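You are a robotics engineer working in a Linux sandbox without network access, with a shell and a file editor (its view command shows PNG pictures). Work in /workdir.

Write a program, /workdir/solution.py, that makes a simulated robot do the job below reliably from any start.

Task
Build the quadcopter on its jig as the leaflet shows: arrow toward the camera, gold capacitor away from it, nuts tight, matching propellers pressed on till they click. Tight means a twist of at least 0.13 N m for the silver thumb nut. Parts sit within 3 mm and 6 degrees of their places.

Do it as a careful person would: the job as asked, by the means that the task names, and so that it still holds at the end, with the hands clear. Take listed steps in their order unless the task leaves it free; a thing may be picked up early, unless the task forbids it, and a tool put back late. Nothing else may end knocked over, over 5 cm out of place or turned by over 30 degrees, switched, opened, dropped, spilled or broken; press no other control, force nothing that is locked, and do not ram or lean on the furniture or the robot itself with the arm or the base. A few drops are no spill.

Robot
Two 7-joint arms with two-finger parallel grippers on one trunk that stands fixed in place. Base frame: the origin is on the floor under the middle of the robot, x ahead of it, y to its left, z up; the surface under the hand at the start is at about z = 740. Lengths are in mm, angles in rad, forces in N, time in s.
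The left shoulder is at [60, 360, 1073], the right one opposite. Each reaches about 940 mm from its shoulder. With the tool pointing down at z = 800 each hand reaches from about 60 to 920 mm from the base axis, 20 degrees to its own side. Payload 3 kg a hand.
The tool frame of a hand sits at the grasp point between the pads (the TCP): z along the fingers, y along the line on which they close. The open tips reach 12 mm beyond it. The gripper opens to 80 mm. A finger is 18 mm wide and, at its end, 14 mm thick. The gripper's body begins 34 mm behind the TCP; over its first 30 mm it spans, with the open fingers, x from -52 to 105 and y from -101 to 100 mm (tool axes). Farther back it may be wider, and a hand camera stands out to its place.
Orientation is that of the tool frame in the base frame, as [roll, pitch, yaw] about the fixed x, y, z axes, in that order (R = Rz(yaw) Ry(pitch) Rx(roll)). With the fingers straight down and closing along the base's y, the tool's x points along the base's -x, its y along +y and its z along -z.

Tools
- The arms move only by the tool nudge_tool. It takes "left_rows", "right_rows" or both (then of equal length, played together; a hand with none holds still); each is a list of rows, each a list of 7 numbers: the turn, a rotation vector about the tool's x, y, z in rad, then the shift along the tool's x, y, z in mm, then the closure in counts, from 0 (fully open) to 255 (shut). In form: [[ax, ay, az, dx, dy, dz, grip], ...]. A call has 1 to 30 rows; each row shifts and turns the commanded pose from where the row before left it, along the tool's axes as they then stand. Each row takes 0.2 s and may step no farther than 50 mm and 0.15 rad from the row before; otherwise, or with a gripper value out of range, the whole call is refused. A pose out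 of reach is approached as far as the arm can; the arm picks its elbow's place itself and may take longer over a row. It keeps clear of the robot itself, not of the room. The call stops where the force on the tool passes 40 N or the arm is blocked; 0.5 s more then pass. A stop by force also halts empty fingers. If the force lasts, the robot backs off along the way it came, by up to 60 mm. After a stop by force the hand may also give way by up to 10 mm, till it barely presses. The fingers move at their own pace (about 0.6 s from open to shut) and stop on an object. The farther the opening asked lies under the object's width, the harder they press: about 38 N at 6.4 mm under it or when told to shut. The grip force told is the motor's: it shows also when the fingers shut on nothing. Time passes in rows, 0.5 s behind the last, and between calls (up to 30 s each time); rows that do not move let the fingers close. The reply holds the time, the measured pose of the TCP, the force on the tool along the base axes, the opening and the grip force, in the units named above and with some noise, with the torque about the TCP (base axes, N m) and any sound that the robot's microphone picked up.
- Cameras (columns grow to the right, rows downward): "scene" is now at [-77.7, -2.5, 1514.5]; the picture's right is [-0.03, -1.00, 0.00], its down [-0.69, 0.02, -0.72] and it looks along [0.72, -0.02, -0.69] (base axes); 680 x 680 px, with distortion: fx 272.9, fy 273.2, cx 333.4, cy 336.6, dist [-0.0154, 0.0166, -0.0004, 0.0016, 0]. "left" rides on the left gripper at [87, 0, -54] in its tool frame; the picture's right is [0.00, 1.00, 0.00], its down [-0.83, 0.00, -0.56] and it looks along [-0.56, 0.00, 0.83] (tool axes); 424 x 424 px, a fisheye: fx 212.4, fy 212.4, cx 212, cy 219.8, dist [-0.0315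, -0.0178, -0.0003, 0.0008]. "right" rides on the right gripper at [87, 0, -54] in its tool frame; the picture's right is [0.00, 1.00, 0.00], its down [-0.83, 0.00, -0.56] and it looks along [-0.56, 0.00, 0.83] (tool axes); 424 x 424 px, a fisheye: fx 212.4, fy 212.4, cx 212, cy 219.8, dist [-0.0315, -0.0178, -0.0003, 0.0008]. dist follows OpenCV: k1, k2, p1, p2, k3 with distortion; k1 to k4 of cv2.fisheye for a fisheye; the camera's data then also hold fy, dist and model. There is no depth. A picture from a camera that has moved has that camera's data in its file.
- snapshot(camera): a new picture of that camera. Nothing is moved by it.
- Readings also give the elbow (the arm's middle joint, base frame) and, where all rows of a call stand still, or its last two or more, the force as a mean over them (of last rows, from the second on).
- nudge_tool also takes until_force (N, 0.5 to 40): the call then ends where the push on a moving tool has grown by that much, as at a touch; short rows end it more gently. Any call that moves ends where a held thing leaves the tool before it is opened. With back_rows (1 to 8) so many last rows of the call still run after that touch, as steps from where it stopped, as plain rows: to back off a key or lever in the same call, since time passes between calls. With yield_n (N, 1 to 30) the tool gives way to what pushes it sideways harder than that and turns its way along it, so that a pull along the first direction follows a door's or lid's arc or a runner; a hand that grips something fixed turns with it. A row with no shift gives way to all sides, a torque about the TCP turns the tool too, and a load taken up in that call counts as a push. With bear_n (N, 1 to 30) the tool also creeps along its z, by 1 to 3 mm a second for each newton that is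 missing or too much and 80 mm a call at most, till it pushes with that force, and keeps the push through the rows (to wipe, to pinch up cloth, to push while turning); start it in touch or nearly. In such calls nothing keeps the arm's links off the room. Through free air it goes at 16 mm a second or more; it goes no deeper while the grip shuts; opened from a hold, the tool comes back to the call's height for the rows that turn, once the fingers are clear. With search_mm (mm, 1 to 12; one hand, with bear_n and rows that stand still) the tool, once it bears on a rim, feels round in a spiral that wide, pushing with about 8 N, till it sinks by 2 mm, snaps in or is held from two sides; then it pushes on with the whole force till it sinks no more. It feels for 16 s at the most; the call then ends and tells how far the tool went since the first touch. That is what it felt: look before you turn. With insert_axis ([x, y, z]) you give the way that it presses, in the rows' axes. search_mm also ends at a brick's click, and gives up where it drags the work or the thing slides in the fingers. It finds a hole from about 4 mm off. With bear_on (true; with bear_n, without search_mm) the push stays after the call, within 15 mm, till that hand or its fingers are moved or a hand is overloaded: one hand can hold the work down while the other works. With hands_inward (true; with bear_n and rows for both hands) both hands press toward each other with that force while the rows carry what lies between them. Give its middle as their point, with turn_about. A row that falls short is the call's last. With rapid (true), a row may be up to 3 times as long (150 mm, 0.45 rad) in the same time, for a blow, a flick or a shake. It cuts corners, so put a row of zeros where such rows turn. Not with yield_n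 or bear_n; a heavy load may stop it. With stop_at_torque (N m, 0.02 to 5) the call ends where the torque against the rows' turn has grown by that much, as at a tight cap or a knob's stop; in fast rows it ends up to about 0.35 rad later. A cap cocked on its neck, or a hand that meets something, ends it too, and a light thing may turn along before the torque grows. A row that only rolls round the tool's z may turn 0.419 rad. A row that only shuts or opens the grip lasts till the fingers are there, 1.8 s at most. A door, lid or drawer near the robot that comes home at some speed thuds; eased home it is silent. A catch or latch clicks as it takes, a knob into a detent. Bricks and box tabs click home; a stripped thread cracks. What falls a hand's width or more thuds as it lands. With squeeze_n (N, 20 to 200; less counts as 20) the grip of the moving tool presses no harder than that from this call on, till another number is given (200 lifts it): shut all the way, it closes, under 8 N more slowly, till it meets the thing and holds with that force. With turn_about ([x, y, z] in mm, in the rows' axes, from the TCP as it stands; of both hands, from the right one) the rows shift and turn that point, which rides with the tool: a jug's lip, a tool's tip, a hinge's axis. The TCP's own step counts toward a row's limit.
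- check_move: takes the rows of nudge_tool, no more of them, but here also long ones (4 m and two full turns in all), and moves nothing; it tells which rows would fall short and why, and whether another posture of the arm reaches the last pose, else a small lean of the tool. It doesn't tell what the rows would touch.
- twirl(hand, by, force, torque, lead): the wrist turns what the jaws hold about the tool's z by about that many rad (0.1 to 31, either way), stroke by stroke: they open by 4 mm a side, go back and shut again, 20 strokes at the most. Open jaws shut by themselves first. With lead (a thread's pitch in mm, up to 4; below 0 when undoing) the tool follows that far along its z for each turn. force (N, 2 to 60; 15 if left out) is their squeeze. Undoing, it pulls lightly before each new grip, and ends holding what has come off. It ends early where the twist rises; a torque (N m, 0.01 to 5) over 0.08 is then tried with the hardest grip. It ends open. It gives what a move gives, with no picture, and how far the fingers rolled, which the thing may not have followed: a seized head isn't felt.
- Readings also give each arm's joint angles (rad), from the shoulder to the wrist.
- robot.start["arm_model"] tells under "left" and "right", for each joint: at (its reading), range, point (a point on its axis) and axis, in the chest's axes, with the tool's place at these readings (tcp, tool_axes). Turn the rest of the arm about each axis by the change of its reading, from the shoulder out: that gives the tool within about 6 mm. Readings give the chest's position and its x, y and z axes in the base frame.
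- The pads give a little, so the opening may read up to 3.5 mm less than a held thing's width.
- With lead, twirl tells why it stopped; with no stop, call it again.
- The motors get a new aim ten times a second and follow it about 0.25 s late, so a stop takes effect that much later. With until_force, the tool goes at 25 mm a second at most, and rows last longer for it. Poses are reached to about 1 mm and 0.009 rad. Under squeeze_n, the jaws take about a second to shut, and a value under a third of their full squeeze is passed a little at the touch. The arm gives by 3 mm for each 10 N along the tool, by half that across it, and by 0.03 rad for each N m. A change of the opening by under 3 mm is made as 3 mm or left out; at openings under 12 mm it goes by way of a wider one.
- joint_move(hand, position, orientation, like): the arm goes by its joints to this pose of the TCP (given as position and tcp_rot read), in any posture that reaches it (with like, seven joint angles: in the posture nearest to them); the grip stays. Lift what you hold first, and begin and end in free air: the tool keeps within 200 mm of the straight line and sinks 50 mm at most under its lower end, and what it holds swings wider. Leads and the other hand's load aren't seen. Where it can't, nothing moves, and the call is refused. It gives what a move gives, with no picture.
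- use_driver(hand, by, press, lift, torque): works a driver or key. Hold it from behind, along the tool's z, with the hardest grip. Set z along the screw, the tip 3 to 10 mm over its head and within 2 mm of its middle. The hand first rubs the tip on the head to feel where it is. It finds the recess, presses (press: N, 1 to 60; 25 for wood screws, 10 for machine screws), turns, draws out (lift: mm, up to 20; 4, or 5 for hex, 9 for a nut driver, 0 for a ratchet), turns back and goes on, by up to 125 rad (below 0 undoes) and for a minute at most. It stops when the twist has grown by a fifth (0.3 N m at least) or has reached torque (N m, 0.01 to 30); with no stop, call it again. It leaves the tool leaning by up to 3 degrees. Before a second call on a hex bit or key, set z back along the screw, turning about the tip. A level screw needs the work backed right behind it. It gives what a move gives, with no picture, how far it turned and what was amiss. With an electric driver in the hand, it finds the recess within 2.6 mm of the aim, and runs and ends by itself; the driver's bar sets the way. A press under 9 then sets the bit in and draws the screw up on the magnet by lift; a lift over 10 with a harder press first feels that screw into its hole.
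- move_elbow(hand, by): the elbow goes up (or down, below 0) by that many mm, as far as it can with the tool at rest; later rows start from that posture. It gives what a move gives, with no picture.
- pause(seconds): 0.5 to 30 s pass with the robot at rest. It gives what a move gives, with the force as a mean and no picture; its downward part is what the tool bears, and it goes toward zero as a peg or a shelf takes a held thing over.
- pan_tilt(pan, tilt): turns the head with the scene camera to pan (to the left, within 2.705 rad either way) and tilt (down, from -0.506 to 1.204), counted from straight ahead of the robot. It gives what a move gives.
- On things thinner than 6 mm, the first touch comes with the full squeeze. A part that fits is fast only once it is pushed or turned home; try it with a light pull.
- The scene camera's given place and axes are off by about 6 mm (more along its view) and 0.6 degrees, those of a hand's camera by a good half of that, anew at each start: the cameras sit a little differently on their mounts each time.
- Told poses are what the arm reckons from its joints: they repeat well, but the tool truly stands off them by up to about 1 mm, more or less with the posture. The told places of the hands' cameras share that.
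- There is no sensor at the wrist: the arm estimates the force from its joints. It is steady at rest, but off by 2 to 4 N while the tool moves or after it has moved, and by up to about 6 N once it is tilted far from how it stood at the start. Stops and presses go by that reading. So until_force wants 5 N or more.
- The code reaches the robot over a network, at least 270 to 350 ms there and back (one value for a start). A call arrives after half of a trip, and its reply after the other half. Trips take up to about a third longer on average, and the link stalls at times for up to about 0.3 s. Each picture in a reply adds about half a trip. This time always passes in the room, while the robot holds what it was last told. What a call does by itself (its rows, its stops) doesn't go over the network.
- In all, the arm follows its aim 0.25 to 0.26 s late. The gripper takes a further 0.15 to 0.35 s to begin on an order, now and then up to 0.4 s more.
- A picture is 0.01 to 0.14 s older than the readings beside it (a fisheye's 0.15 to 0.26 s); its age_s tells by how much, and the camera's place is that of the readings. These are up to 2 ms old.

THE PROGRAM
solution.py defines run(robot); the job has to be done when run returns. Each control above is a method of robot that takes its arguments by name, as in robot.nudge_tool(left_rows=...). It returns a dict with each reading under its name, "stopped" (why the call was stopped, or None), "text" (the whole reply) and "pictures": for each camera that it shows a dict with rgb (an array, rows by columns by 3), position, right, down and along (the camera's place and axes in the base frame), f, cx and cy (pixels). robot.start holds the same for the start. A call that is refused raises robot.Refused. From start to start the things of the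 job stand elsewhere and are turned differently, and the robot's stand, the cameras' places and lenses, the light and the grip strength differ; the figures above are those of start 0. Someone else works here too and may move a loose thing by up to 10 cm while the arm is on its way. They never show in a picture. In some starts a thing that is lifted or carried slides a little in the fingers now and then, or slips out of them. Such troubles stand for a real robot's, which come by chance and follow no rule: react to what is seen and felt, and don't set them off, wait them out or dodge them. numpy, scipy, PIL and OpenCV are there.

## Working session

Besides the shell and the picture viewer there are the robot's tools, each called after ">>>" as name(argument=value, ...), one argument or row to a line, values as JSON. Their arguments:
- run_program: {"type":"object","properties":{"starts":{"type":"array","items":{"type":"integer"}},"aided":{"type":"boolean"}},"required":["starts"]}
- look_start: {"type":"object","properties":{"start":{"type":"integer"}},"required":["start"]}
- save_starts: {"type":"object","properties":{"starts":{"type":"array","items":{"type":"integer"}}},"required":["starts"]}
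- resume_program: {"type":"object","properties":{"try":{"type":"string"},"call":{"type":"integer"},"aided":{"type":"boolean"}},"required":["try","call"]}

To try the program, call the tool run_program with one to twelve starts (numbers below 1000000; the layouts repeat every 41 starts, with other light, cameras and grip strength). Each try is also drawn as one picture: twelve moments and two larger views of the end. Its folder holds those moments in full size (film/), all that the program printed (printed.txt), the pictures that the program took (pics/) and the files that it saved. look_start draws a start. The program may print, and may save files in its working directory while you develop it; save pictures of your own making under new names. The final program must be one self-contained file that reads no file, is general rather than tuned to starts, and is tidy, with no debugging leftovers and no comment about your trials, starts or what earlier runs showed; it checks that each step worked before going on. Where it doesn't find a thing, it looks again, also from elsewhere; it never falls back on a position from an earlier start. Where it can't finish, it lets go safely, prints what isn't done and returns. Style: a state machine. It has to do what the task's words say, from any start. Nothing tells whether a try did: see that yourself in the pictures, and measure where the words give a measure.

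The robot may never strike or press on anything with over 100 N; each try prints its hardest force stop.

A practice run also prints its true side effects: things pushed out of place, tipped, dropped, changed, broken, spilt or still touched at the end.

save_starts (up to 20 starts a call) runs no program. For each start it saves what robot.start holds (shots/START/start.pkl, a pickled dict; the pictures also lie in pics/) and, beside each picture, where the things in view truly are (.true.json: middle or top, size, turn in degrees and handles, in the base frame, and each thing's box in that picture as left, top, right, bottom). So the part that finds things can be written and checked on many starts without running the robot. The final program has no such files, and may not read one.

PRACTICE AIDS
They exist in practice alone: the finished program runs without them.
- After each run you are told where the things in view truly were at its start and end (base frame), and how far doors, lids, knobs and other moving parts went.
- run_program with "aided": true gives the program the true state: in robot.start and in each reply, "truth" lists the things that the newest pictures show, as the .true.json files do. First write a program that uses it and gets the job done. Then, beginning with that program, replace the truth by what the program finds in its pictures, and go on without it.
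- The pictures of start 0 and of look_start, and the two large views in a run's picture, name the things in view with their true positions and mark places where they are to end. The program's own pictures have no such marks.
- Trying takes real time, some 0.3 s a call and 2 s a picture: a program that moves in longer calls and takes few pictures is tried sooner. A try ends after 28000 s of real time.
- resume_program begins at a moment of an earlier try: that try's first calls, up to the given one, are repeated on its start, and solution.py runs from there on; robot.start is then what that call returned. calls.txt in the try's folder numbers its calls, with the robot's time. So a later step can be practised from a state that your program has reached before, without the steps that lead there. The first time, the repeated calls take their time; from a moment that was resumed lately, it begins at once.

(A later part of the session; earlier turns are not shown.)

>>> run_program(
  starts=[73,44,56,61,78,71,76,46],
  aided=true,
)

```text
start 73: the program ran to its end; ended at 1918 s after 634 calls; force stops 0; side effects: none; picture: runs/017_start73/film.png
truly, at the start (base frame, mm): orange motor arm middle [679.0, 332.0, 778.0], turned -8.0 degrees; green motor arm middle [671.0, 272.0, 778.0], turned -8.0 degrees; orange motor arm middle [654.0, 153.0, 778.0], turned -8.0 degrees; green motor arm middle [662.0, 213.0, 778.0], turned -8.0 degrees; speed controller middle [749.0, -272.0, 763.0], turned -83.0 degrees; flight controller middle [835.0, -261.0, 763.0], turned -83.0 degrees; top plate middle [811.0, -390.0, 765.0], turned -83.0 degrees; red sleeve middle [664.0, -268.0, 763.0], turned -83.0 degrees; red sleeve middle [672.0, -327.0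, 763.0], turned -83.0 degrees; red sleeve middle [679.0, -387.0, 763.0], turned -83.0 degrees; red sleeve middle [687.0, -446.0, 763.0], turned -83.0 degrees; small orange propeller middle [908.0, 321.0, 750.0], turned 1.0 degrees; small green propeller middle [869.0, 418.0, 750.0], turned -1.0 degrees; small orange propeller middle [892.0, 265.0, 750.0], turned 2.0 degrees; small green propeller middle [878.0, 133.0, 750.0], turned -14.0 degrees; silver thumb nut middle [600.0, -276.0, 755.0], turned -173.0 degrees
truly, at the end (base frame, mm): orange motor arm middle [804.0, -54.0, 780.0], turned -46.0 degrees; green motor arm middle [804.0, 54.0, 780.0], turned 45.0 degrees; orange motor arm middle [696.0, 53.0, 780.0], turned 136.0 degrees; green motor arm middle [696.0, -53.0, 780.0], turned -136.0 degrees; speed controller middle [746.0, 0.0, 774.0], turned 90.0 degrees; top plate middle [750.0, 0.0, 806.0], turned -90.0 degrees; red sleeve middle [718.0, -32.0, 784.0], turned -80.0 degrees; red sleeve middle [719.0, 32.0, 784.0], turned -92.0 degrees; red sleeve middle [783.0, 32.0, 784.0], turned -73.0 degrees; red sleeve middle [782.0, -32.0, 784.0], turned -83.0 degrees; small orange propeller middle [908.0, 321.0, 750.0], turned 1.0 degrees; small green propeller middle [869.0, 418.0, 750.0], turned -1.0 degrees; small orange propeller middle [661.0, 87.0, 797.0], turned -44.0 degrees; small green propeller middle [868.0, 194.0, 750.0], turned -5.0 degrees; silver thumb nut middle [718.0, -32.0, 809.0], turned -175.0 degrees; silver thumb nut middle [718.0, 32.0, 809.0], turned 152.0 degrees
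near right propeller: the propeller didn't click
near right propeller: the propeller didn't click
near right propeller: the propeller didn't click
near right propeller: the propeller didn't click
near right propeller: the propeller didn't click
near right propeller: the propeller didn't click
near right propeller: the propeller didn't click
near right propeller: the propeller didn't click
Not done: near right propeller, near left propeller, far left propeller

start 44: the program ran to its end; ended at 2572 s after 891 calls; force stops 1, the hardest at 40 N; side effects: none; picture: runs/017_start44/film.png
truly, at the start (base frame, mm): orange motor arm middle [675.0, 358.0, 778.0], turned -9.0 degrees; green motor arm middle [666.0, 298.0, 778.0], turned -9.0 degrees; orange motor arm middle [648.0, 180.0, 778.0], turned -9.0 degrees; green motor arm middle [657.0, 239.0, 778.0], turned -9.0 degrees; speed controller middle [745.0, -180.0, 763.0], turned -77.0 degrees; flight controller middle [829.0, -160.0, 763.0], turned -77.0 degrees; top plate middle [818.0, -291.0, 765.0], turned -77.0 degrees; red sleeve middle [660.0, -184.0, 763.0], turned -77.0 degrees; red sleeve middle [674.0, -242.0, 763.0], turned -77.0 degrees; red sleeve middle [687.0, -301.0, 763.0], turned -77.0 degrees; red sleeve middle [701.0, -359.0, 763.0], turned -77.0 degrees; small orange propeller middle [845.0, 331.0, 750.0], turned -7.0 degrees; small green propeller middle [941.0, 386.0, 750.0], turned 1.0 degrees; small orange propeller middle [868.0, 169.0, 750.0], turned -8.0 degrees; small green propeller middle [859.0, 257.0, 750.0], turned -14.0 degrees; silver thumb nut middle [597.0, -199.0, 755.0], turned -167.0 degrees
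truly, at the end (base frame, mm): orange motor arm middle [804.0, -54.0, 780.0], turned -44.0 degrees; green motor arm middle [804.0, 54.0, 780.0], turned 45.0 degrees; orange motor arm middle [696.0, 53.0, 780.0], turned 136.0 degrees; green motor arm middle [696.0, -53.0, 780.0], turned -136.0 degrees; speed controller middle [746.0, -1.0, 774.0], turned 90.0 degrees; flight controller middle [750.0, -1.0, 783.0], turned 90.0 degrees; top plate middle [750.0, 0.0, 806.0], turned -90.0 degrees; red sleeve middle [718.0, -32.0, 784.0], turned -87.0 degrees; red sleeve middle [718.0, 31.0, 784.0], turned -96.0 degrees; red sleeve middle [782.0, -33.0, 784.0], turned -94.0 degrees; small orange propeller middle [609.0, 0.0, 750.0], turned 45.0 degrees; small green propeller middle [941.0, 386.0, 750.0], turned 1.0 degrees; small orange propeller middle [661.0, 87.0, 797.0], turned -47.0 degrees; small green propeller middle [839.0, 89.0, 797.0], turned 45.0 degrees; silver thumb nut middle [718.0, -32.0, 809.0], turned -179.0 degrees; silver thumb nut middle [718.0, 32.0, 809.0], turned 150.0 degrees
near right nut: the nut doesn't get tight
near right nut: the part isn't where it was seen
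near right nut: the part doesn't seem to sit on its seat
near left nut: the part isn't where it was seen
near right propeller: the propeller didn't click
near right propeller: the propeller didn't click
near right propeller: the propeller didn't click
near right propeller: the propeller didn't click
near right propeller: the propeller didn't click
near left propeller: the propeller didn't click
near left propeller: the propeller didn't click
near left propeller: the propeller didn't click
near left propeller: the propeller didn't click
near left propeller: the propeller didn't click
near left propeller: the propeller didn't click
near left propeller: the propeller didn't click
near left propeller: the propeller didn't click
Not done: near left propeller, far left propeller

start 56: the program ran to its end; ended at 1792 s after 618 calls; force stops 0; side effects: none; picture: runs/017_start56/film.png
truly, at the start (base frame, mm): orange motor arm middle [648.0, 321.0, 778.0], turned -2.0 degrees; green motor arm middle [646.0, 261.0, 778.0], turned -2.0 degrees; orange motor arm middle [642.0, 141.0, 778.0], turned -2.0 degrees; green motor arm middle [644.0, 201.0, 778.0], turned -2.0 degrees; speed controller middle [745.0, -198.0, 763.0], turned -76.0 degrees; flight controller middle [828.0, -178.0, 763.0], turned -76.0 degrees; top plate middle [819.0, -309.0, 765.0], turned -76.0 degrees; red sleeve middle [660.0, -203.0, 763.0], turned -76.0 degrees; red sleeve middle [674.0, -262.0, 763.0], turned -76.0 degrees; red sleeve middle [688.0, -320.0, 763.0], turned -76.0 degrees; red sleeve middle [702.0, -378.0, 763.0], turned -76.0 degrees; small orange propeller middle [797.0, 328.0, 750.0], turned -7.0 degrees; small green propeller middle [722.0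, 460.0, 750.0], turned -29.0 degrees; small orange propeller middle [917.0, 166.0, 750.0], turned 12.0 degrees; small green propeller middle [830.0, 261.0, 750.0], turned -25.0 degrees; silver thumb nut middle [597.0, -219.0, 755.0], turned -166.0 degrees
truly, at the end (base frame, mm): orange motor arm middle [697.0, 54.0, 780.0], turned 135.0 degrees; green motor arm middle [695.0, -53.0, 780.0], turned -136.0 degrees; orange motor arm middle [803.0, -54.0, 780.0], turned -44.0 degrees; green motor arm middle [805.0, 52.0, 780.0], turned 43.0 degrees; speed controller middle [754.0, 0.0, 774.0], turned -91.0 degrees; flight controller middle [750.0, 0.0, 783.0], turned -91.0 degrees; top plate middle [750.0, 0.0, 806.0], turned -91.0 degrees; red sleeve middle [781.0, -32.0, 784.0], turned -107.0 degrees; red sleeve middle [717.0, -32.0, 784.0], turned -65.0 degrees; red sleeve middle [718.0, 32.0, 784.0], turned -95.0 degrees; small orange propeller middle [797.0, 328.0, 750.0], turned -7.0 degrees; small green propeller middle [722.0, 460.0, 750.0], turned -29.0 degrees; small orange propeller middle [588.0, -41.0, 750.0], turned 90.0 degrees; small green propeller middle [830.0, 261.0, 750.0], turned -25.0 degrees; silver thumb nut middle [783.0, 31.0, 809.0], turned -156.0 degrees; silver thumb nut middle [781.0, -33.0, 809.0], turned 152.0 degrees
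far right propeller: the propeller didn't click
far right propeller: the propeller didn't click
far right propeller: the propeller didn't click
far right propeller: the propeller didn't click
far right propeller: the propeller didn't click
far right propeller: the propeller didn't click
far right propeller: the propeller didn't click
far right propeller: the propeller didn't click
Not done: far right propeller, near right propeller, near left propeller, far left propeller

start 61: the program ran to its end; ended at 2078 s after 758 calls; force stops 1, the hardest at 40 N; side effects: none; picture: runs/017_start61/film.png
truly, at the start (base frame, mm): orange motor arm middle [679.0, 454.0, 778.0], turned -4.0 degrees; green motor arm middle [675.0, 394.0, 778.0], turned -4.0 degrees; orange motor arm middle [667.0, 274.0, 778.0], turned -4.0 degrees; green motor arm middle [671.0, 334.0, 778.0], turned -4.0 degrees; speed controller middle [791.0, -255.0, 763.0], turned -95.0 degrees; flight controller middle [877.0, -262.0, 763.0], turned -95.0 degrees; top plate middle [827.0, -383.0, 765.0], turned -95.0 degrees; red sleeve middle [709.0, -233.0, 763.0], turned -95.0 degrees; red sleeve middle [704.0, -293.0, 763.0], turned -95.0 degrees; red sleeve middle [699.0, -353.0, 763.0], turned -95.0 degrees; red sleeve middle [695.0, -413.0, 763.0], turned -95.0 degrees; small orange propeller middle [868.0, 351.0, 750.0], turned 20.0 degrees; small green propeller middle [837.0, 438.0, 750.0], turned 18.0 degrees; small orange propeller middle [866.0, 154.0, 750.0], turned 25.0 degrees; small green propeller middle [836.0, 238.0, 750.0], turned -23.0 degrees; silver thumb nut middle [644.0, -228.0, 755.0], turned 175.0 degrees
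truly, at the end (base frame, mm): orange motor arm middle [698.0, 54.0, 780.0], turned 134.0 degrees; green motor arm middle [695.0, -53.0, 780.0], turned -136.0 degrees; orange motor arm middle [804.0, -54.0, 780.0], turned -44.0 degrees; green motor arm middle [804.0, 53.0, 780.0], turned 44.0 degrees; speed controller middle [754.0, 0.0, 774.0], turned -91.0 degrees; flight controller middle [750.0, 0.0, 783.0], turned -91.0 degrees; top plate middle [750.0, 0.0, 806.0], turned -91.0 degrees; red sleeve middle [782.0, -33.0, 784.0], turned -124.0 degrees; red sleeve middle [717.0, -32.0, 784.0], turned -80.0 degrees; red sleeve middle [719.0, 32.0, 784.0], turned -111.0 degrees; small orange propeller middle [664.0, 90.0, 797.0], turned -48.0 degrees; small green propeller middle [840.0, 86.0, 797.0], turned 45.0 degrees; small orange propeller middle [839.0, -88.0, 797.0], turned -45.0 degrees; small green propeller middle [660.0, -87.0, 797.0], turned 45.0 degrees; silver thumb nut middle [783.0, 31.0, 809.0], turned 158.0 degrees; silver thumb nut middle [781.0, -33.0, 809.0], turned 135.0 degrees
near left nut: the part isn't where it was seen
far right propeller: the propeller didn't click
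far right propeller: the propeller didn't click
far right propeller: the propeller didn't click
near right propeller: the propeller didn't click
near right propeller: the propeller didn't click
near left propeller: the part slipped out of the fingers
far left propeller: the propeller didn't click
The quadcopter is built.

start 78: the program ran to its end; ended at 1953 s after 666 calls; force stops 0; side effects: none; picture: runs/017_start78/film.png
truly, at the start (base frame, mm): orange motor arm middle [656.0, 323.0, 778.0], turned 5.0 degrees; green motor arm middle [661.0, 263.0, 778.0], turned 5.0 degrees; orange motor arm middle [670.0, 144.0, 778.0], turned 5.0 degrees; green motor arm middle [666.0, 203.0, 778.0], turned 5.0 degrees; speed controller middle [833.0, -165.0, 763.0], turned -92.0 degrees; flight controller middle [919.0, -169.0, 763.0], turned -92.0 degrees; top plate middle [874.0, -292.0, 765.0], turned -92.0 degrees; red sleeve middle [750.0, -147.0, 763.0], turned -92.0 degrees; red sleeve middle [747.0, -207.0, 763.0], turned -92.0 degrees; red sleeve middle [745.0, -267.0, 763.0], turned -92.0 degrees; red sleeve middle [742.0, -327.0, 763.0], turned -92.0 degrees; small orange propeller middle [865.0, 334.0, 750.0], turned 12.0 degrees; small green propeller middle [710.0, 437.0, 750.0], turned 35.0 degrees; small orange propeller middle [857.0, 275.0, 750.0], turned -5.0 degrees; small green propeller middle [838.0, 224.0, 750.0], turned 13.0 degrees; silver thumb nut middle [685.0, -144.0, 755.0], turned 178.0 degrees
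truly, at the end (base frame, mm): orange motor arm middle [696.0, 54.0, 780.0], turned 135.0 degrees; green motor arm middle [696.0, -54.0, 780.0], turned -136.0 degrees; orange motor arm middle [804.0, -54.0, 780.0], turned -44.0 degrees; green motor arm middle [805.0, 52.0, 780.0], turned 43.0 degrees; speed controller middle [755.0, -1.0, 774.0], turned -90.0 degrees; top plate middle [750.0, -1.0, 806.0], turned -90.0 degrees; red sleeve middle [782.0, -33.0, 784.0], turned -126.0 degrees; red sleeve middle [718.0, -33.0, 784.0], turned -97.0 degrees; red sleeve middle [718.0, 32.0, 784.0], turned -116.0 degrees; small orange propeller middle [865.0, 334.0, 750.0], turned 12.0 degrees; small green propeller middle [710.0, 437.0, 750.0], turned 35.0 degrees; small orange propeller middle [590.0, -41.0, 750.0], turned 90.0 degrees; small green propeller middle [838.0, 224.0, 750.0], turned 13.0 degrees; silver thumb nut middle [782.0, 31.0, 809.0], turned -169.0 degrees; silver thumb nut middle [782.0, -33.0, 809.0], turned 110.0 degrees; silver thumb nut middle [718.0, -32.0, 809.0], turned 165.0 degrees
far left nut: the part doesn't seem to sit on its seat
far right nut: the fingers didn't get round the part as they should
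far right nut: the part lies differently than it seemed
far right propeller: the propeller didn't click
far right propeller: the propeller didn't click
far right propeller: the propeller didn't click
far right propeller: the propeller didn't click
far right propeller: the propeller didn't click
far right propeller: the propeller didn't click
far right propeller: the propeller didn't click
far right propeller: the propeller didn't click
Not done: far right propeller, near right propeller, near left propeller, far left propeller

start 71: the program ran to its end; ended at 2139 s after 776 calls; force stops 0; side effects: none; picture: runs/017_start71/film.png
truly, at the start (base frame, mm): orange motor arm middle [660.0, 409.0, 778.0], turned 1.0 degrees; green motor arm middle [661.0, 349.0, 778.0], turned 1.0 degrees; orange motor arm middle [664.0, 229.0, 778.0], turned 1.0 degrees; green motor arm middle [662.0, 289.0, 778.0], turned 1.0 degrees; speed controller middle [811.0, -301.0, 763.0], turned -115.0 degrees; flight controller middle [889.0, -338.0, 763.0], turned -115.0 degrees; top plate middle [799.0, -433.0, 765.0], turned -115.0 degrees; red sleeve middle [742.0, -251.0, 763.0], turned -115.0 degrees; red sleeve middle [716.0, -305.0, 763.0], turned -115.0 degrees; red sleeve middle [690.0, -360.0, 763.0], turned -115.0 degrees; red sleeve middle [665.0, -414.0, 763.0], turned -115.0 degrees; small orange propeller middle [870.0, 356.0, 750.0], turned 1.0 degrees; small green propeller middle [914.0, 425.0, 750.0], turned -32.0 degrees; small orange propeller middle [851.0, 278.0, 750.0], turned 18.0 degrees; small green propeller middle [917.0, 202.0, 750.0], turned 15.0 degrees; silver thumb nut middle [683.0, -223.0, 755.0], turned 155.0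 degrees
truly, at the end (base frame, mm): orange motor arm middle [803.0, -54.0, 780.0], turned -45.0 degrees; green motor arm middle [803.0, 54.0, 780.0], turned 46.0 degrees; orange motor arm middle [695.0, 52.0, 780.0], turned 136.0 degrees; green motor arm middle [696.0, -54.0, 780.0], turned -135.0 degrees; speed controller middle [746.0, -1.0, 774.0], turned 90.0 degrees; flight controller middle [750.0, -1.0, 783.0], turned 90.0 degrees; top plate middle [750.0, -1.0, 806.0], turned -90.0 degrees; red sleeve middle [718.0, -32.0, 784.0], turned -107.0 degrees; red sleeve middle [717.0, 31.0, 784.0], turned -128.0 degrees; red sleeve middle [782.0, -32.0, 784.0], turned -118.0 degrees; small orange propeller middle [870.0, -181.0, 750.0], turned 44.0 degrees; small green propeller middle [914.0, 425.0, 750.0], turned -32.0 degrees; small orange propeller middle [660.0, 86.0, 797.0], turned -44.0 degrees; small green propeller middle [837.0, 89.0, 797.0], turned 46.0 degrees; silver thumb nut middle [718.0, -33.0, 809.0], turned 147.0 degrees; silver thumb nut middle [718.0, 31.0, 809.0], turned 146.0 degrees
near right motor arm: the part slipped out of the fingers
near right propeller: the propeller didn't click
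near right propeller: the propeller didn't click
near left propeller: the propeller didn't click
near left propeller: the propeller didn't click
near left propeller: the propeller didn't click
near left propeller: the propeller didn't click
near left propeller: the propeller didn't click
near left propeller: the propeller didn't click
near left propeller: the propeller didn't click
near left propeller: the propeller didn't click
Not done: near left propeller, far left propeller

start 76: the program ran to its end; ended at 2743 s after 922 calls; force stops 1, the hardest at 42 N; side effects: quad base was pushed out of place; picture: runs/017_start76/film.png
truly, at the start (base frame, mm): orange motor arm middle [666.0, 447.0, 778.0], turned -3.0 degrees; green motor arm middle [664.0, 387.0, 778.0], turned -3.0 degrees; orange motor arm middle [658.0, 267.0, 778.0], turned -3.0 degrees; green motor arm middle [661.0, 327.0, 778.0], turned -3.0 degrees; speed controller middle [822.0, -234.0, 763.0], turned -96.0 degrees; flight controller middle [908.0, -243.0, 763.0], turned -96.0 degrees; top plate middle [855.0, -363.0, 765.0], turned -96.0 degrees; red sleeve middle [740.0, -211.0, 763.0], turned -96.0 degrees; red sleeve middle [734.0, -271.0, 763.0], turned -96.0 degrees; red sleeve middle [728.0, -330.0, 763.0], turned -96.0 degrees; red sleeve middle [722.0, -390.0, 763.0], turned -96.0 degrees; small orange propeller middle [851.0, 345.0, 750.0], turned -17.0 degrees; small green propeller middle [868.0, 431.0, 750.0], turned -17.0 degrees; small orange propeller middle [874.0, 160.0, 750.0], turned 0.0 degrees; small green propeller middle [871.0, 211.0, 750.0], turned -6.0 degrees; silver thumb nut middle [675.0, -205.0, 755.0], turned 174.0 degrees
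truly, at the end (base frame, mm): orange motor arm middle [750.0, 382.0, 777.0], turned 89.0 degrees; green motor arm middle [672.0, 307.0, 771.0], turned -180.0 degrees; orange motor arm middle [749.0, 232.0, 762.0], turned -89.0 degrees; green motor arm middle [824.0, 305.0, 768.0], turned -2.0 degrees; speed controller middle [751.0, 304.0, 763.0], turned -136.0 degrees; flight controller middle [749.0, 306.0, 773.0], turned -136.0 degrees; top plate middle [749.0, 305.0, 796.0], turned -136.0 degrees; red sleeve middle [794.0, 306.0, 773.0], turned -140.0 degrees; red sleeve middle [748.0, 262.0, 770.0], turned -169.0 degrees; red sleeve middle [703.0, 307.0, 775.0], turned -130.0 degrees; small orange propeller middle [752.0, 429.0, 799.0], turned -91.0 degrees; small green propeller middle [874.0, 302.0, 784.0], turned -1.0 degrees; small orange propeller middle [750.0, 181.0, 775.0], turned -90.0 degrees; small green propeller middle [624.0, 305.0, 790.0], turned 180.0 degrees; silver thumb nut middle [795.0, 304.0, 798.0], turned 108.0 degrees; silver thumb nut middle [749.0, 259.0, 795.0], turned 90.0 degrees
far left nut: the nut doesn't get tight
near left nut: the nut doesn't get tight
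far right propeller: the propeller didn't click
far right propeller: the propeller didn't click
far right propeller: the propeller didn't click
far right propeller: the propeller didn't click
far right propeller: the propeller didn't click
far left propeller: the propeller didn't click
far left propeller: the propeller didn't click
far left propeller: the propeller didn't click
far left propeller: the propeller didn't click
far left propeller: the propeller didn't click
far left propeller: the propeller didn't click
far left propeller: the part lies differently than it seemed
far left propeller: the part has slid in the fingers
Not done: far left propeller

start 46: the program ran to its end; ended at 2306 s after 803 calls; force stops 0; side effects: none; picture: runs/017_start46/film.png
truly, at the start (base frame, mm): orange motor arm middle [638.0, 449.0, 778.0], turned -2.0 degrees; green motor arm middle [635.0, 389.0, 778.0], turned -2.0 degrees; orange motor arm middle [630.0, 269.0, 778.0], turned -2.0 degrees; green motor arm middle [633.0, 329.0, 778.0], turned -2.0 degrees; speed controller middle [815.0, -273.0, 763.0], turned -93.0 degrees; flight controller middle [901.0, -277.0, 763.0], turned -93.0 degrees; top plate middle [855.0, -400.0, 765.0], turned -93.0 degrees; red sleeve middle [732.0, -254.0, 763.0], turned -93.0 degrees; red sleeve middle [729.0, -314.0, 763.0], turned -93.0 degrees; red sleeve middle [726.0, -374.0, 763.0], turned -93.0 degrees; red sleeve middle [723.0, -434.0, 763.0], turned -93.0 degrees; small orange propeller middle [895.0, 350.0, 750.0], turned 1.0 degrees; small green propeller middle [807.0, 435.0, 750.0], turned 29.0 degrees; small orange propeller middle [910.0, 161.0, 750.0], turned 16.0 degrees; small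 green propeller middle [756.0, 153.0, 750.0], turned -29.0 degrees; silver thumb nut middle [667.0, -251.0, 755.0], turned 177.0 degrees
truly, at the end (base frame, mm): orange motor arm middle [804.0, -53.0, 780.0], turned -44.0 degrees; green motor arm middle [804.0, 54.0, 780.0], turned 46.0 degrees; orange motor arm middle [695.0, 52.0, 780.0], turned 136.0 degrees; green motor arm middle [697.0, -54.0, 780.0], turned -134.0 degrees; speed controller middle [746.0, 0.0, 774.0], turned 91.0 degrees; top plate middle [750.0, -1.0, 806.0], turned -89.0 degrees; red sleeve middle [718.0, -32.0, 784.0], turned -89.0 degrees; red sleeve middle [717.0, 31.0, 784.0], turned -104.0 degrees; red sleeve middle [782.0, -32.0, 784.0], turned -102.0 degrees; small orange propeller middle [839.0, -87.0, 797.0], turned -43.0 degrees; small green propeller middle [663.0, -89.0, 797.0], turned 45.0 degrees; small orange propeller middle [660.0, 86.0, 797.0], turned -46.0 degrees; small green propeller middle [838.0, 89.0, 797.0], turned -136.0 degrees; silver thumb nut middle [718.0, -32.0, 809.0], turned 165.0 degrees; silver thumb nut middle [718.0, 32.0, 809.0], turned 148.0 degrees; silver thumb nut middle [782.0, 32.0, 809.0], turned 171.0 degrees
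near right propeller: the propeller didn't click
near right propeller: the propeller didn't click
near right propeller: the propeller didn't click
near right propeller: the propeller didn't click
near right propeller: the propeller didn't click
near right propeller: the propeller didn't click
near left propeller: the propeller didn't click
near left propeller: the propeller didn't click
near left propeller: the propeller didn't click
near left propeller: the propeller didn't click
The quadcopter is built.
```

```bash
cd /workdir; for s in 73 44 56 61 78 71 76 46; do echo $s $(grep -m1 "^   jig" runs/017_start$s/log.txt) $(grep -m1 "refine \['jig'\]" runs/017_start$s/log.txt | cut -d'a' -f2-); done; awk '/align far right propeller/{f=1} f' runs/017_start56/log.txt | cut -c1-260 | head -42
```

```text
73 jig [750.37 -1.09 740.81 0. 0. 179.88] t [ 753.27 -3.91 742.39 -179.92] tilt 0 agreed 0.82
44 jig [750.2 -0.54 740.62 0. 0. 179.9 ] t [ 746.85 2.62 746.17 -179.86] tilt 0 agreed 0.76
56 jig [749.94 -0.66 740.27 0. 0. -0.08] t [750.55 0.77 737.83 -0.23] tilt 0 agreed 0.92
61 jig [749.96 -0.55 741. 0. 0. -0.19] t [745.37 -1.59 744.56 -0.04] tilt 0 agreed 0.92
78 jig [749.77 0.75 740.5 0. 0. -0.03] t [753.54 0.65 738.73 0.08] tilt 0 agreed 0.93
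71 jig [749.96 -0.32 740.15 0. 0. 179.95] t [ 746.69 -1.13 743.51 -179.86] tilt 0 agreed 0.82
76 jig [750.25 0.27 740.4 0. 0. 0.03] t [747.41 1.39 740.62 0.18] tilt 0 agreed 0.93
46 jig [750.11 -0.39 740.09 0. 0. 179.96] t [741.97 -4.98 745.54 179.69] tilt 0 agreed 0.84
[452] align far right propeller (2264s cpu 61)
   refine ['orange propeller'] [458] d [-0.02  0.07 -0.19  0.3  -0.02  0.83] at [837.18 -90.85 800.06 -44.68] tilt 0 agreed 0.63
   refine ['orange propeller'] [458] d [-0.83 -0.07 -0.05  1.51 -1.29 -0.86] at [836.52 -90.36 800.2  -46.37] tilt 2 agreed 0.67
   refine ['orange propeller'] [458] d [-1.36 -0.3   3.    1.29 -0.85 -0.7 ] at [835.98 -90.14 800.25 -46.21] tilt 1 agreed 0.69
   refine ['orange propeller'] [458] d [ 0.39  0.33 -0.72  0.55 -1.34  0.2 ] at [837.65 -90.96 793.54 -45.31] tilt 1 agreed 0.15
   refine ['orange motor arm'] [454, 456, 458] d [ 0.03  4.62 -1.04 -0.   -0.01  3.09] at [840.91 -87.06 761.73 -42.47] tilt 0 agreed 0.63
   part vs seat [ 0.7  -0.2  14.19  0.12 -0.02  0.16] held [-0.2  -0.05  0.13 -0.5  -0.38 -0.69]
[460] insert far right propeller (2273s cpu 61)
   #461 t1507.2 nudge_tool {'until_force': 7.0} -> p[838.9, -85.8, 804.6] F[-3.9, -1.6, 4.5] M[0.14, -0.14, -0.1] g15.6 {}
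   part vs seat [ 0.02  0.58  1.8   0.46 -0.26  0.28] held [-0.2  -0.05  0.13 -0.5  -0.38 -0.69]
[461] press_home far right propeller (2279s cpu 61)
   #462 t1510.8 nudge_tool {'until_force': 34.0} -> p[839.7, -84.6, 804.1] F[-18.2, -4.3, 23.6] M[-0.02, 0.02, -0.1] g15.6 {}
   #464 t1513.8 nudge_tool {'until_force': 7.0} -> p[839.8, -84.5, 804.4] F[-5.3, 0.6, 5.6] M[0.04, -0.18, -0.13] g15.6 {}
   PRINT far right propeller: the propeller didn't click
   part vs seat [ 1.54  0.41  9.49  0.16 -0.13  0.1 ] held [-0.2  -0.05  0.13 -0.5  -0.38 -0.69]
[465] align far right propeller (2306s cpu 61)
   refine ['orange propeller'] [471] d [-0.02  0.09 -0.08  0.46  0.25  0.12] at [842.04 -87.47 795.81 -42.15] tilt 1 agreed 0.71
   refine ['orange propeller'] [471] d [-1.5  -0.27  0.12  0.83 -0.04 -0.72] at [840.7  -86.75 796.   -43.  ] tilt 1 agreed 0.74
   refine ['orange propeller'] [471] d [-1.75 -0.36  3.18  0.75  0.16 -0.61] at [840.45 -86.65 796.06 -42.88] tilt 1 agreed 0.76
   refine ['orange propeller'] [471] d [ 0.13  0.16 -0.59  0.18 -0.5   0.13] at [842.19 -87.52 789.3  -42.15] tilt 1 agreed 0.16
   refine ['orange motor arm'] [467, 469, 471] d [-0.45 -0.82  1.04 -0.01  0.01 -0.94] at [840.03 -87.36 762.77 -43.41] tilt 0 agreed 0.80
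   part vs seat [-0.25 -0.27 13.96 -0.14  0.24  0.18] held [-0.2  -0.11  0.21 -1.04 -0.32 -0.67]
[472] insert far right propeller (2315s cpu 62)
   #473 t1525.3 nudge_tool {'until_force': 7.0} -> p[838.4, -86.2, 804.9] F[-0.5, 0.6, 3.9] M[0.0, -0.28, 0.01] g15.6 {}
   part vs seat [0.32 0.6  0.97 0.23 0.07 0.14] held [-0.2  -0.11  0.21 -1.04 -0.32 -0.67]
[473] press_home far right propeller (2322s cpu 62)
   #474 t1528.9 nudge_tool {'until_force': 34.0} -> p[839.4, -85.6, 804.0] F[-15.7, -3.4, 23.6] M[-0.07, -0.15, 0.03] g15.6 {}
   #476 t1531.9 nudge_tool {'until_force': 7.0} -> p[839.2, -85.7, 804.3] F[-2.3, 1.8, 5.5] M[-0.01, -0.4, -0.03] g15.6 {}
   PRINT far right propeller: the propeller didn't click
   part vs seat [ 0.56  0.14  9.86 -0.34  0.16  0.23] held [-0.2  -0.11  0.21 -1.04 -0.32 -0.67]
[477] set_aside far right propeller (2353s cpu 62)
[477] set_down far right propeller (2353s cpu 62)
   #480 t1544.4 nudge_tool {'until_force': 7.0} -> p[590.4, -42.6, 758.9] F[-0.4, -3.1, 1.7] M[0.28, 0.06, -0.26] g15.6 {}
[482] take_stock far right propeller (2369s cpu 62)
[482] choose_part far right propeller (2369s cpu 62)
   plan right grip [  2.16  -0.46 -17.02  -1.68 -15.94 -11.92] open 13 cost 8.8  twist -80 spare 190
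[482] measure_part far right propeller (2370s cpu 63)
   refine ['orange propeller'] [484, 486] d [-0.46 -0.07 -0.19 -0.   -0.   -0.12] at [588.78 -40.3  739.08  90.58] tilt 0 agreed 0.98
[486] grasp far right propeller (2376s cpu 64)
   #488 t1557.2 nudge_tool {'until_force': 7.0} -> p[588.9, -42.6, 770.3] F[-1.9, -1.2, -0.9] M[0.07, -0.02, -0.02] g29.6 {}
   #489 t1559.2 nudge_tool {'until_force': 7.0} -> p[589.1, -43.2, 755.9] F[-0.8, -2.7, -0.5] M[0.26, 0.08, 0.03] g29.6 {}
   held [ 0.48  0.06 -0.14  0.19  0.21 -0.04] gap 16.0
```

```bash
cd /workdir && grep -h -A3 "press_home" runs/012_start{0,2}/log.txt | cut -c1-260 | head -24; grep -n -A22 "def press_home" dev/old/src_v2/f_job.py
```

```text
[432] press_home far left propeller (609s)
   #433 t833.0 nudge_tool {'until_force': 38} -> p[836.7, 86.1, 804.3] F[-1.1, 0.5, 6.9] M[-0.07, 0.08, 0.08] g15.7 {}
   #434 t834.7 nudge_tool {'until_force': 38} -> p[837.1, 85.9, 804.2] F[-3.2, 1.6, 11.7] M[-0.03, 0.12, 0.08] g15.7 {}
   #435 t836.3 nudge_tool {'until_force': 38} -> p[837.6, 85.8, 804.0] F[-2.9, 2.3, 15.9] M[-0.05, 0.09, 0.07] g15.7 {}
--
[461] press_home near right propeller (658s)
   #462 t882.4 nudge_tool {'until_force': 38} -> p[660.1, -89.0, 803.3] F[-1.2, 2.0, 5.0] M[0.03, 0.03, -0.21] g16.0 {}
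   #463 t884.0 nudge_tool {'until_force': 38} -> p[660.2, -89.2, 803.1] F[-1.7, 2.0, 10.8] M[0.04, 0.06, -0.2] g16.0 {}
   #464 t885.7 nudge_tool {'until_force': 38} -> p[660.7, -89.4, 802.8] F[-4.4, 4.2, 17.7] M[0.07, 0.12, -0.19] g16.0 {}
320:    def press_home(self):
321-        if self.above_seat() > 4:
322-            self.hand.stay(2, bear_n=8, search_mm=3, insert_axis=[float(v) for v in -self.hand.tool[2, :3]])
323-        for k in range(4):
324-            r = self.hand.move(raised(self.hand.aim, -3.5), pace=1, until_force=38)
325-            if 'click' in r['text'] or r['stopped']:
326-                break
327-        return self.let_go
328-
329-    def let_go(self):
330-        kind = self.thing.kind
331-        self.back_off()
332-        view = self.look(self.hand)
333-        spreads = [0.4, 2, 2, 0.01, 0.01, 0.02] if kind in ARMS.values() else [0.4, 0.4, 3, 0.01, 0.01, 0.02]
334-        place, agreed = refine([view], self.seat, kind.solids, self.scene(), spreads)
335-        self.thing.place = place
336-        self.step.part = self.thing
337-        return self.next_step
338-
339-    def finish(self):
340-        self.use(None)
341-        undone = [step.name for step in self.steps if not step.part]
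342-        print("Not done: " + ", ".join(undone) if undone else "The quadcopter is built.")
```

```bash
cd /workdir && for s in 0 2 3 4; do awk '/\] press_home/{f=1; print; next} /^\[/{f=0} f&&/#/' runs/012_start$s/log.txt | sed -e "s/nudge_tool {'until_force': 38} -> //" -e 's/ M\[[^]]*\]//' -e 's/t[0-9.]* //' | cut -c1-150; done | head -90; grep -h -B1 "'heard'" runs/017_*/log.txt | grep "until_force': 34" | sed -e "s/nudge_tool {'until_force': 34.0} -> //" -e 's/ M\[[^]]*\]//' | cut -c1-220
```

```text
[432] press_home far lefpropeller (609s)
   #433 p[836.7, 86.1, 804.3] F[-1.1, 0.5, 6.9] g15.7 {}
   #434 p[837.1, 85.9, 804.2] F[-3.2, 1.6, 11.7] g15.7 {}
   #435 p[837.6, 85.8, 804.0] F[-2.9, 2.3, 15.9] g15.7 {}
   #436 p[838.4, 85.4, 803.8] F[-5.3, 3.5, 19.7] g15.7 {}
[461] press_home near righpropeller (658s)
   #462 p[660.1, -89.0, 803.3] F[-1.2, 2.0, 5.0] g16.0 {}
   #463 p[660.2, -89.2, 803.1] F[-1.7, 2.0, 10.8] g16.0 {}
   #464 p[660.7, -89.4, 802.8] F[-4.4, 4.2, 17.7] g16.0 {}
   #465 p[661.2, -89.8, 802.6] F[-4.5, 5.2, 22.2] g16.0 {}
[391] press_home far lefpropeller (583s)
   #392 p[836.6, 86.6, 804.5] F[-1.9, 0.6, 11.6] g15.8 {}
   #393 p[837.3, 86.4, 804.3] F[-3.9, 1.7, 16.3] g15.8 {}
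   #394 p[838.0, 86.0, 804.2] F[-5.9, 2.7, 20.8] g15.8 {}
   #395 p[838.4, 85.8, 804.1] F[-5.8, 3.5, 24.7] g15.8 {}
[436] press_home far righpropeller (656s)
   #437 p[839.1, -87.9, 804.3] F[0.3, -0.1, 10.4] g15.6 {}
   #438 p[839.2, -87.8, 804.3] F[-1.7, -1.2, 15.1] g15.6 {}
   #439 p[839.7, -87.6, 804.2] F[-3.4, -0.8, 19.5] g15.6 {}
   #440 p[840.5, -87.2, 803.8] F[-4.0, -1.8, 24.6] g15.6 {}
[533] press_home near righpropeller (769s)
   #534 p[662.8, -89.5, 803.1] F[2.4, -0.9, 7.9] g16.3 {}
   #535 p[662.9, -89.4, 802.9] F[1.2, -0.6, 14.9] g16.3 {}
   #536 p[663.1, -89.4, 802.8] F[-2.6, -2.3, 22.8] g16.3 {}
   #537 p[663.0, -89.4, 801.8] F[-7.0, -3.3, 26.7] g16.3 {'heard': 'snap'}
[563] press_home near lefpropeller (820s)
   #564 p[661.8, 88.2, 803.8] F[-2.8, 0.7, 10.3] g16.3 {}
   #565 p[661.9, 88.1, 803.7] F[-4.1, 0.0, 15.9] g16.3 {}
   #566 p[662.3, 88.0, 803.3] F[-6.6, 1.9, 24.1] g16.3 {}
   #567 p[661.8, 88.3, 802.2] F[-7.7, 3.2, 28.3] g16.3 {'heard': 'snap'}
[431] press_home far lefpropeller (619s)
   #432 p[837.2, 87.3, 804.2] F[0.4, -0.8, 4.4] g15.5 {}
   #433 p[837.5, 87.4, 804.1] F[-0.8, -0.5, 9.5] g15.5 {}
   #434 p[837.7, 87.3, 804.0] F[-3.2, 0.5, 13.8] g15.5 {}
   #435 p[838.5, 86.9, 803.7] F[-5.7, 0.8, 18.0] g15.5 {}
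[477] press_home far righpropeller (684s)
   #478 p[836.7, -87.7, 802.6] F[-2.3, -0.3, 9.8] g15.5 {}
   #479 p[837.2, -87.6, 802.8] F[-3.9, -1.9, 14.2] g15.5 {}
   #480 p[837.4, -87.6, 802.7] F[-3.5, -2.6, 18.1] g15.5 {}
   #481 p[837.7, -87.4, 802.4] F[-4.2, -3.7, 21.6] g15.5 {}
[505] press_home near righpropeller (730s)
   #506 p[661.9, -88.4, 803.2] F[0.1, 2.8, 7.4] g16.2 {}
   #507 p[662.0, -88.6, 803.1] F[-2.5, 4.8, 13.0] g16.2 {}
   #508 p[662.5, -89.0, 803.0] F[-3.8, 5.3, 17.7] g16.2 {}
   #509 p[662.6, -89.4, 801.9] F[-3.3, 5.0, 21.3] g16.2 {'heard': 'snap'}
[532] press_home near lefpropeller (782s)
   #533 p[661.3, 91.9, 804.0] F[-1.7, -0.5, 5.1] g15.8 {}
   #534 p[661.3, 91.9, 803.9] F[-3.8, 0.6, 10.4] g15.8 {}
   #535 p[661.4, 92.0, 803.7] F[-6.7, 1.9, 17.8] g15.8 {}
   #536 p[661.6, 92.2, 803.3] F[-6.2, 2.4, 23.0] g15.8 {}
   #541 t1916.4 p[660.0, 90.1, 803.6] F[-4.6, 4.9, 23.3] g15.9 {'heard': 'snap'}
   #667 t2137.9 p[839.4, 87.6, 802.3] F[-8.6, 4.5, 1.6] g15.6 {'stopped': 'stopped in row 14 (left hand): the force on the tool passed its limit at 40 N (the readings are from after the stop); the commanded pose is now t
   #479 t1640.4 p[660.3, 90.0, 804.1] F[-7.5, 6.1, 25.3] g15.6 {'heard': 'snap'}
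   #632 t1928.7 p[837.5, 87.6, 802.1] F[-7.0, 2.3, 23.0] g15.6 {'heard': 'snap'}
   #764 t2236.2 p[837.2, -87.8, 802.2] F[-19.4, -1.9, 27.0] g15.8 {'heard': 'snap'}
   #795 t2291.8 p[662.8, -89.0, 800.5] F[-6.7, 5.1, 22.9] g16.1 {'heard': 'snap'}
   #573 t1734.3 p[839.5, -84.5, 802.1] F[-15.0, -4.7, 26.5] g15.6 {'heard': 'snap'}
   #651 t1883.0 p[661.7, -87.8, 800.0] F[-2.8, -0.8, -2.7] g16.1 {'stopped': 'stopped in row 14 (right hand): the force on the tool passed its limit at 40 N (the readings are from after the stop); the commanded pose is n
   #713 t2001.6 p[662.0, 90.9, 804.1] F[-9.2, 5.1, 23.9] g15.6 {'heard': 'snap', 'stops so far': '1, the hardest at 40 N'}
   #751 t2065.0 p[838.2, 85.3, 803.3] F[-13.2, 2.2, 26.2] g15.6 {'heard': 'snap', 'stops so far': '1, the hardest at 40 N'}
   #502 t1620.9 p[660.8, 87.5, 801.9] F[-12.2, 5.2, 26.6] g16.0 {'heard': 'snap'}
   #576 t1751.1 p[838.2, 87.1, 801.7] F[-4.6, 2.4, 4.4] g15.5 {'stopped': 'stopped in row 14 (left hand): the force on the tool changed', 'heard': 'snap', 'stopped in row 14 (left hand)': 'the force on the tool changed b
   #453 t1604.5 p[660.6, 89.5, 802.7] F[-13.3, 5.1, 28.9] g16.0 {'heard': 'snap'}
   #678 t2354.0 p[842.0, -85.1, 802.7] F[-17.6, -6.6, 25.0] g15.7 {'heard': 'snap'}
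   #711 t2411.7 p[665.5, -89.9, 803.2] F[-9.7, 5.5, 20.7] g16.1 {'heard': 'snap'}
   #740 t2458.6 p[661.8, 87.6, 799.7] F[-11.2, 5.7, 20.1] g16.4 {'heard': 'snap'}
   #874 t2669.7 p[839.0, 85.7, 802.8] F[-18.1, 5.5, 25.5] g15.7 {}
```

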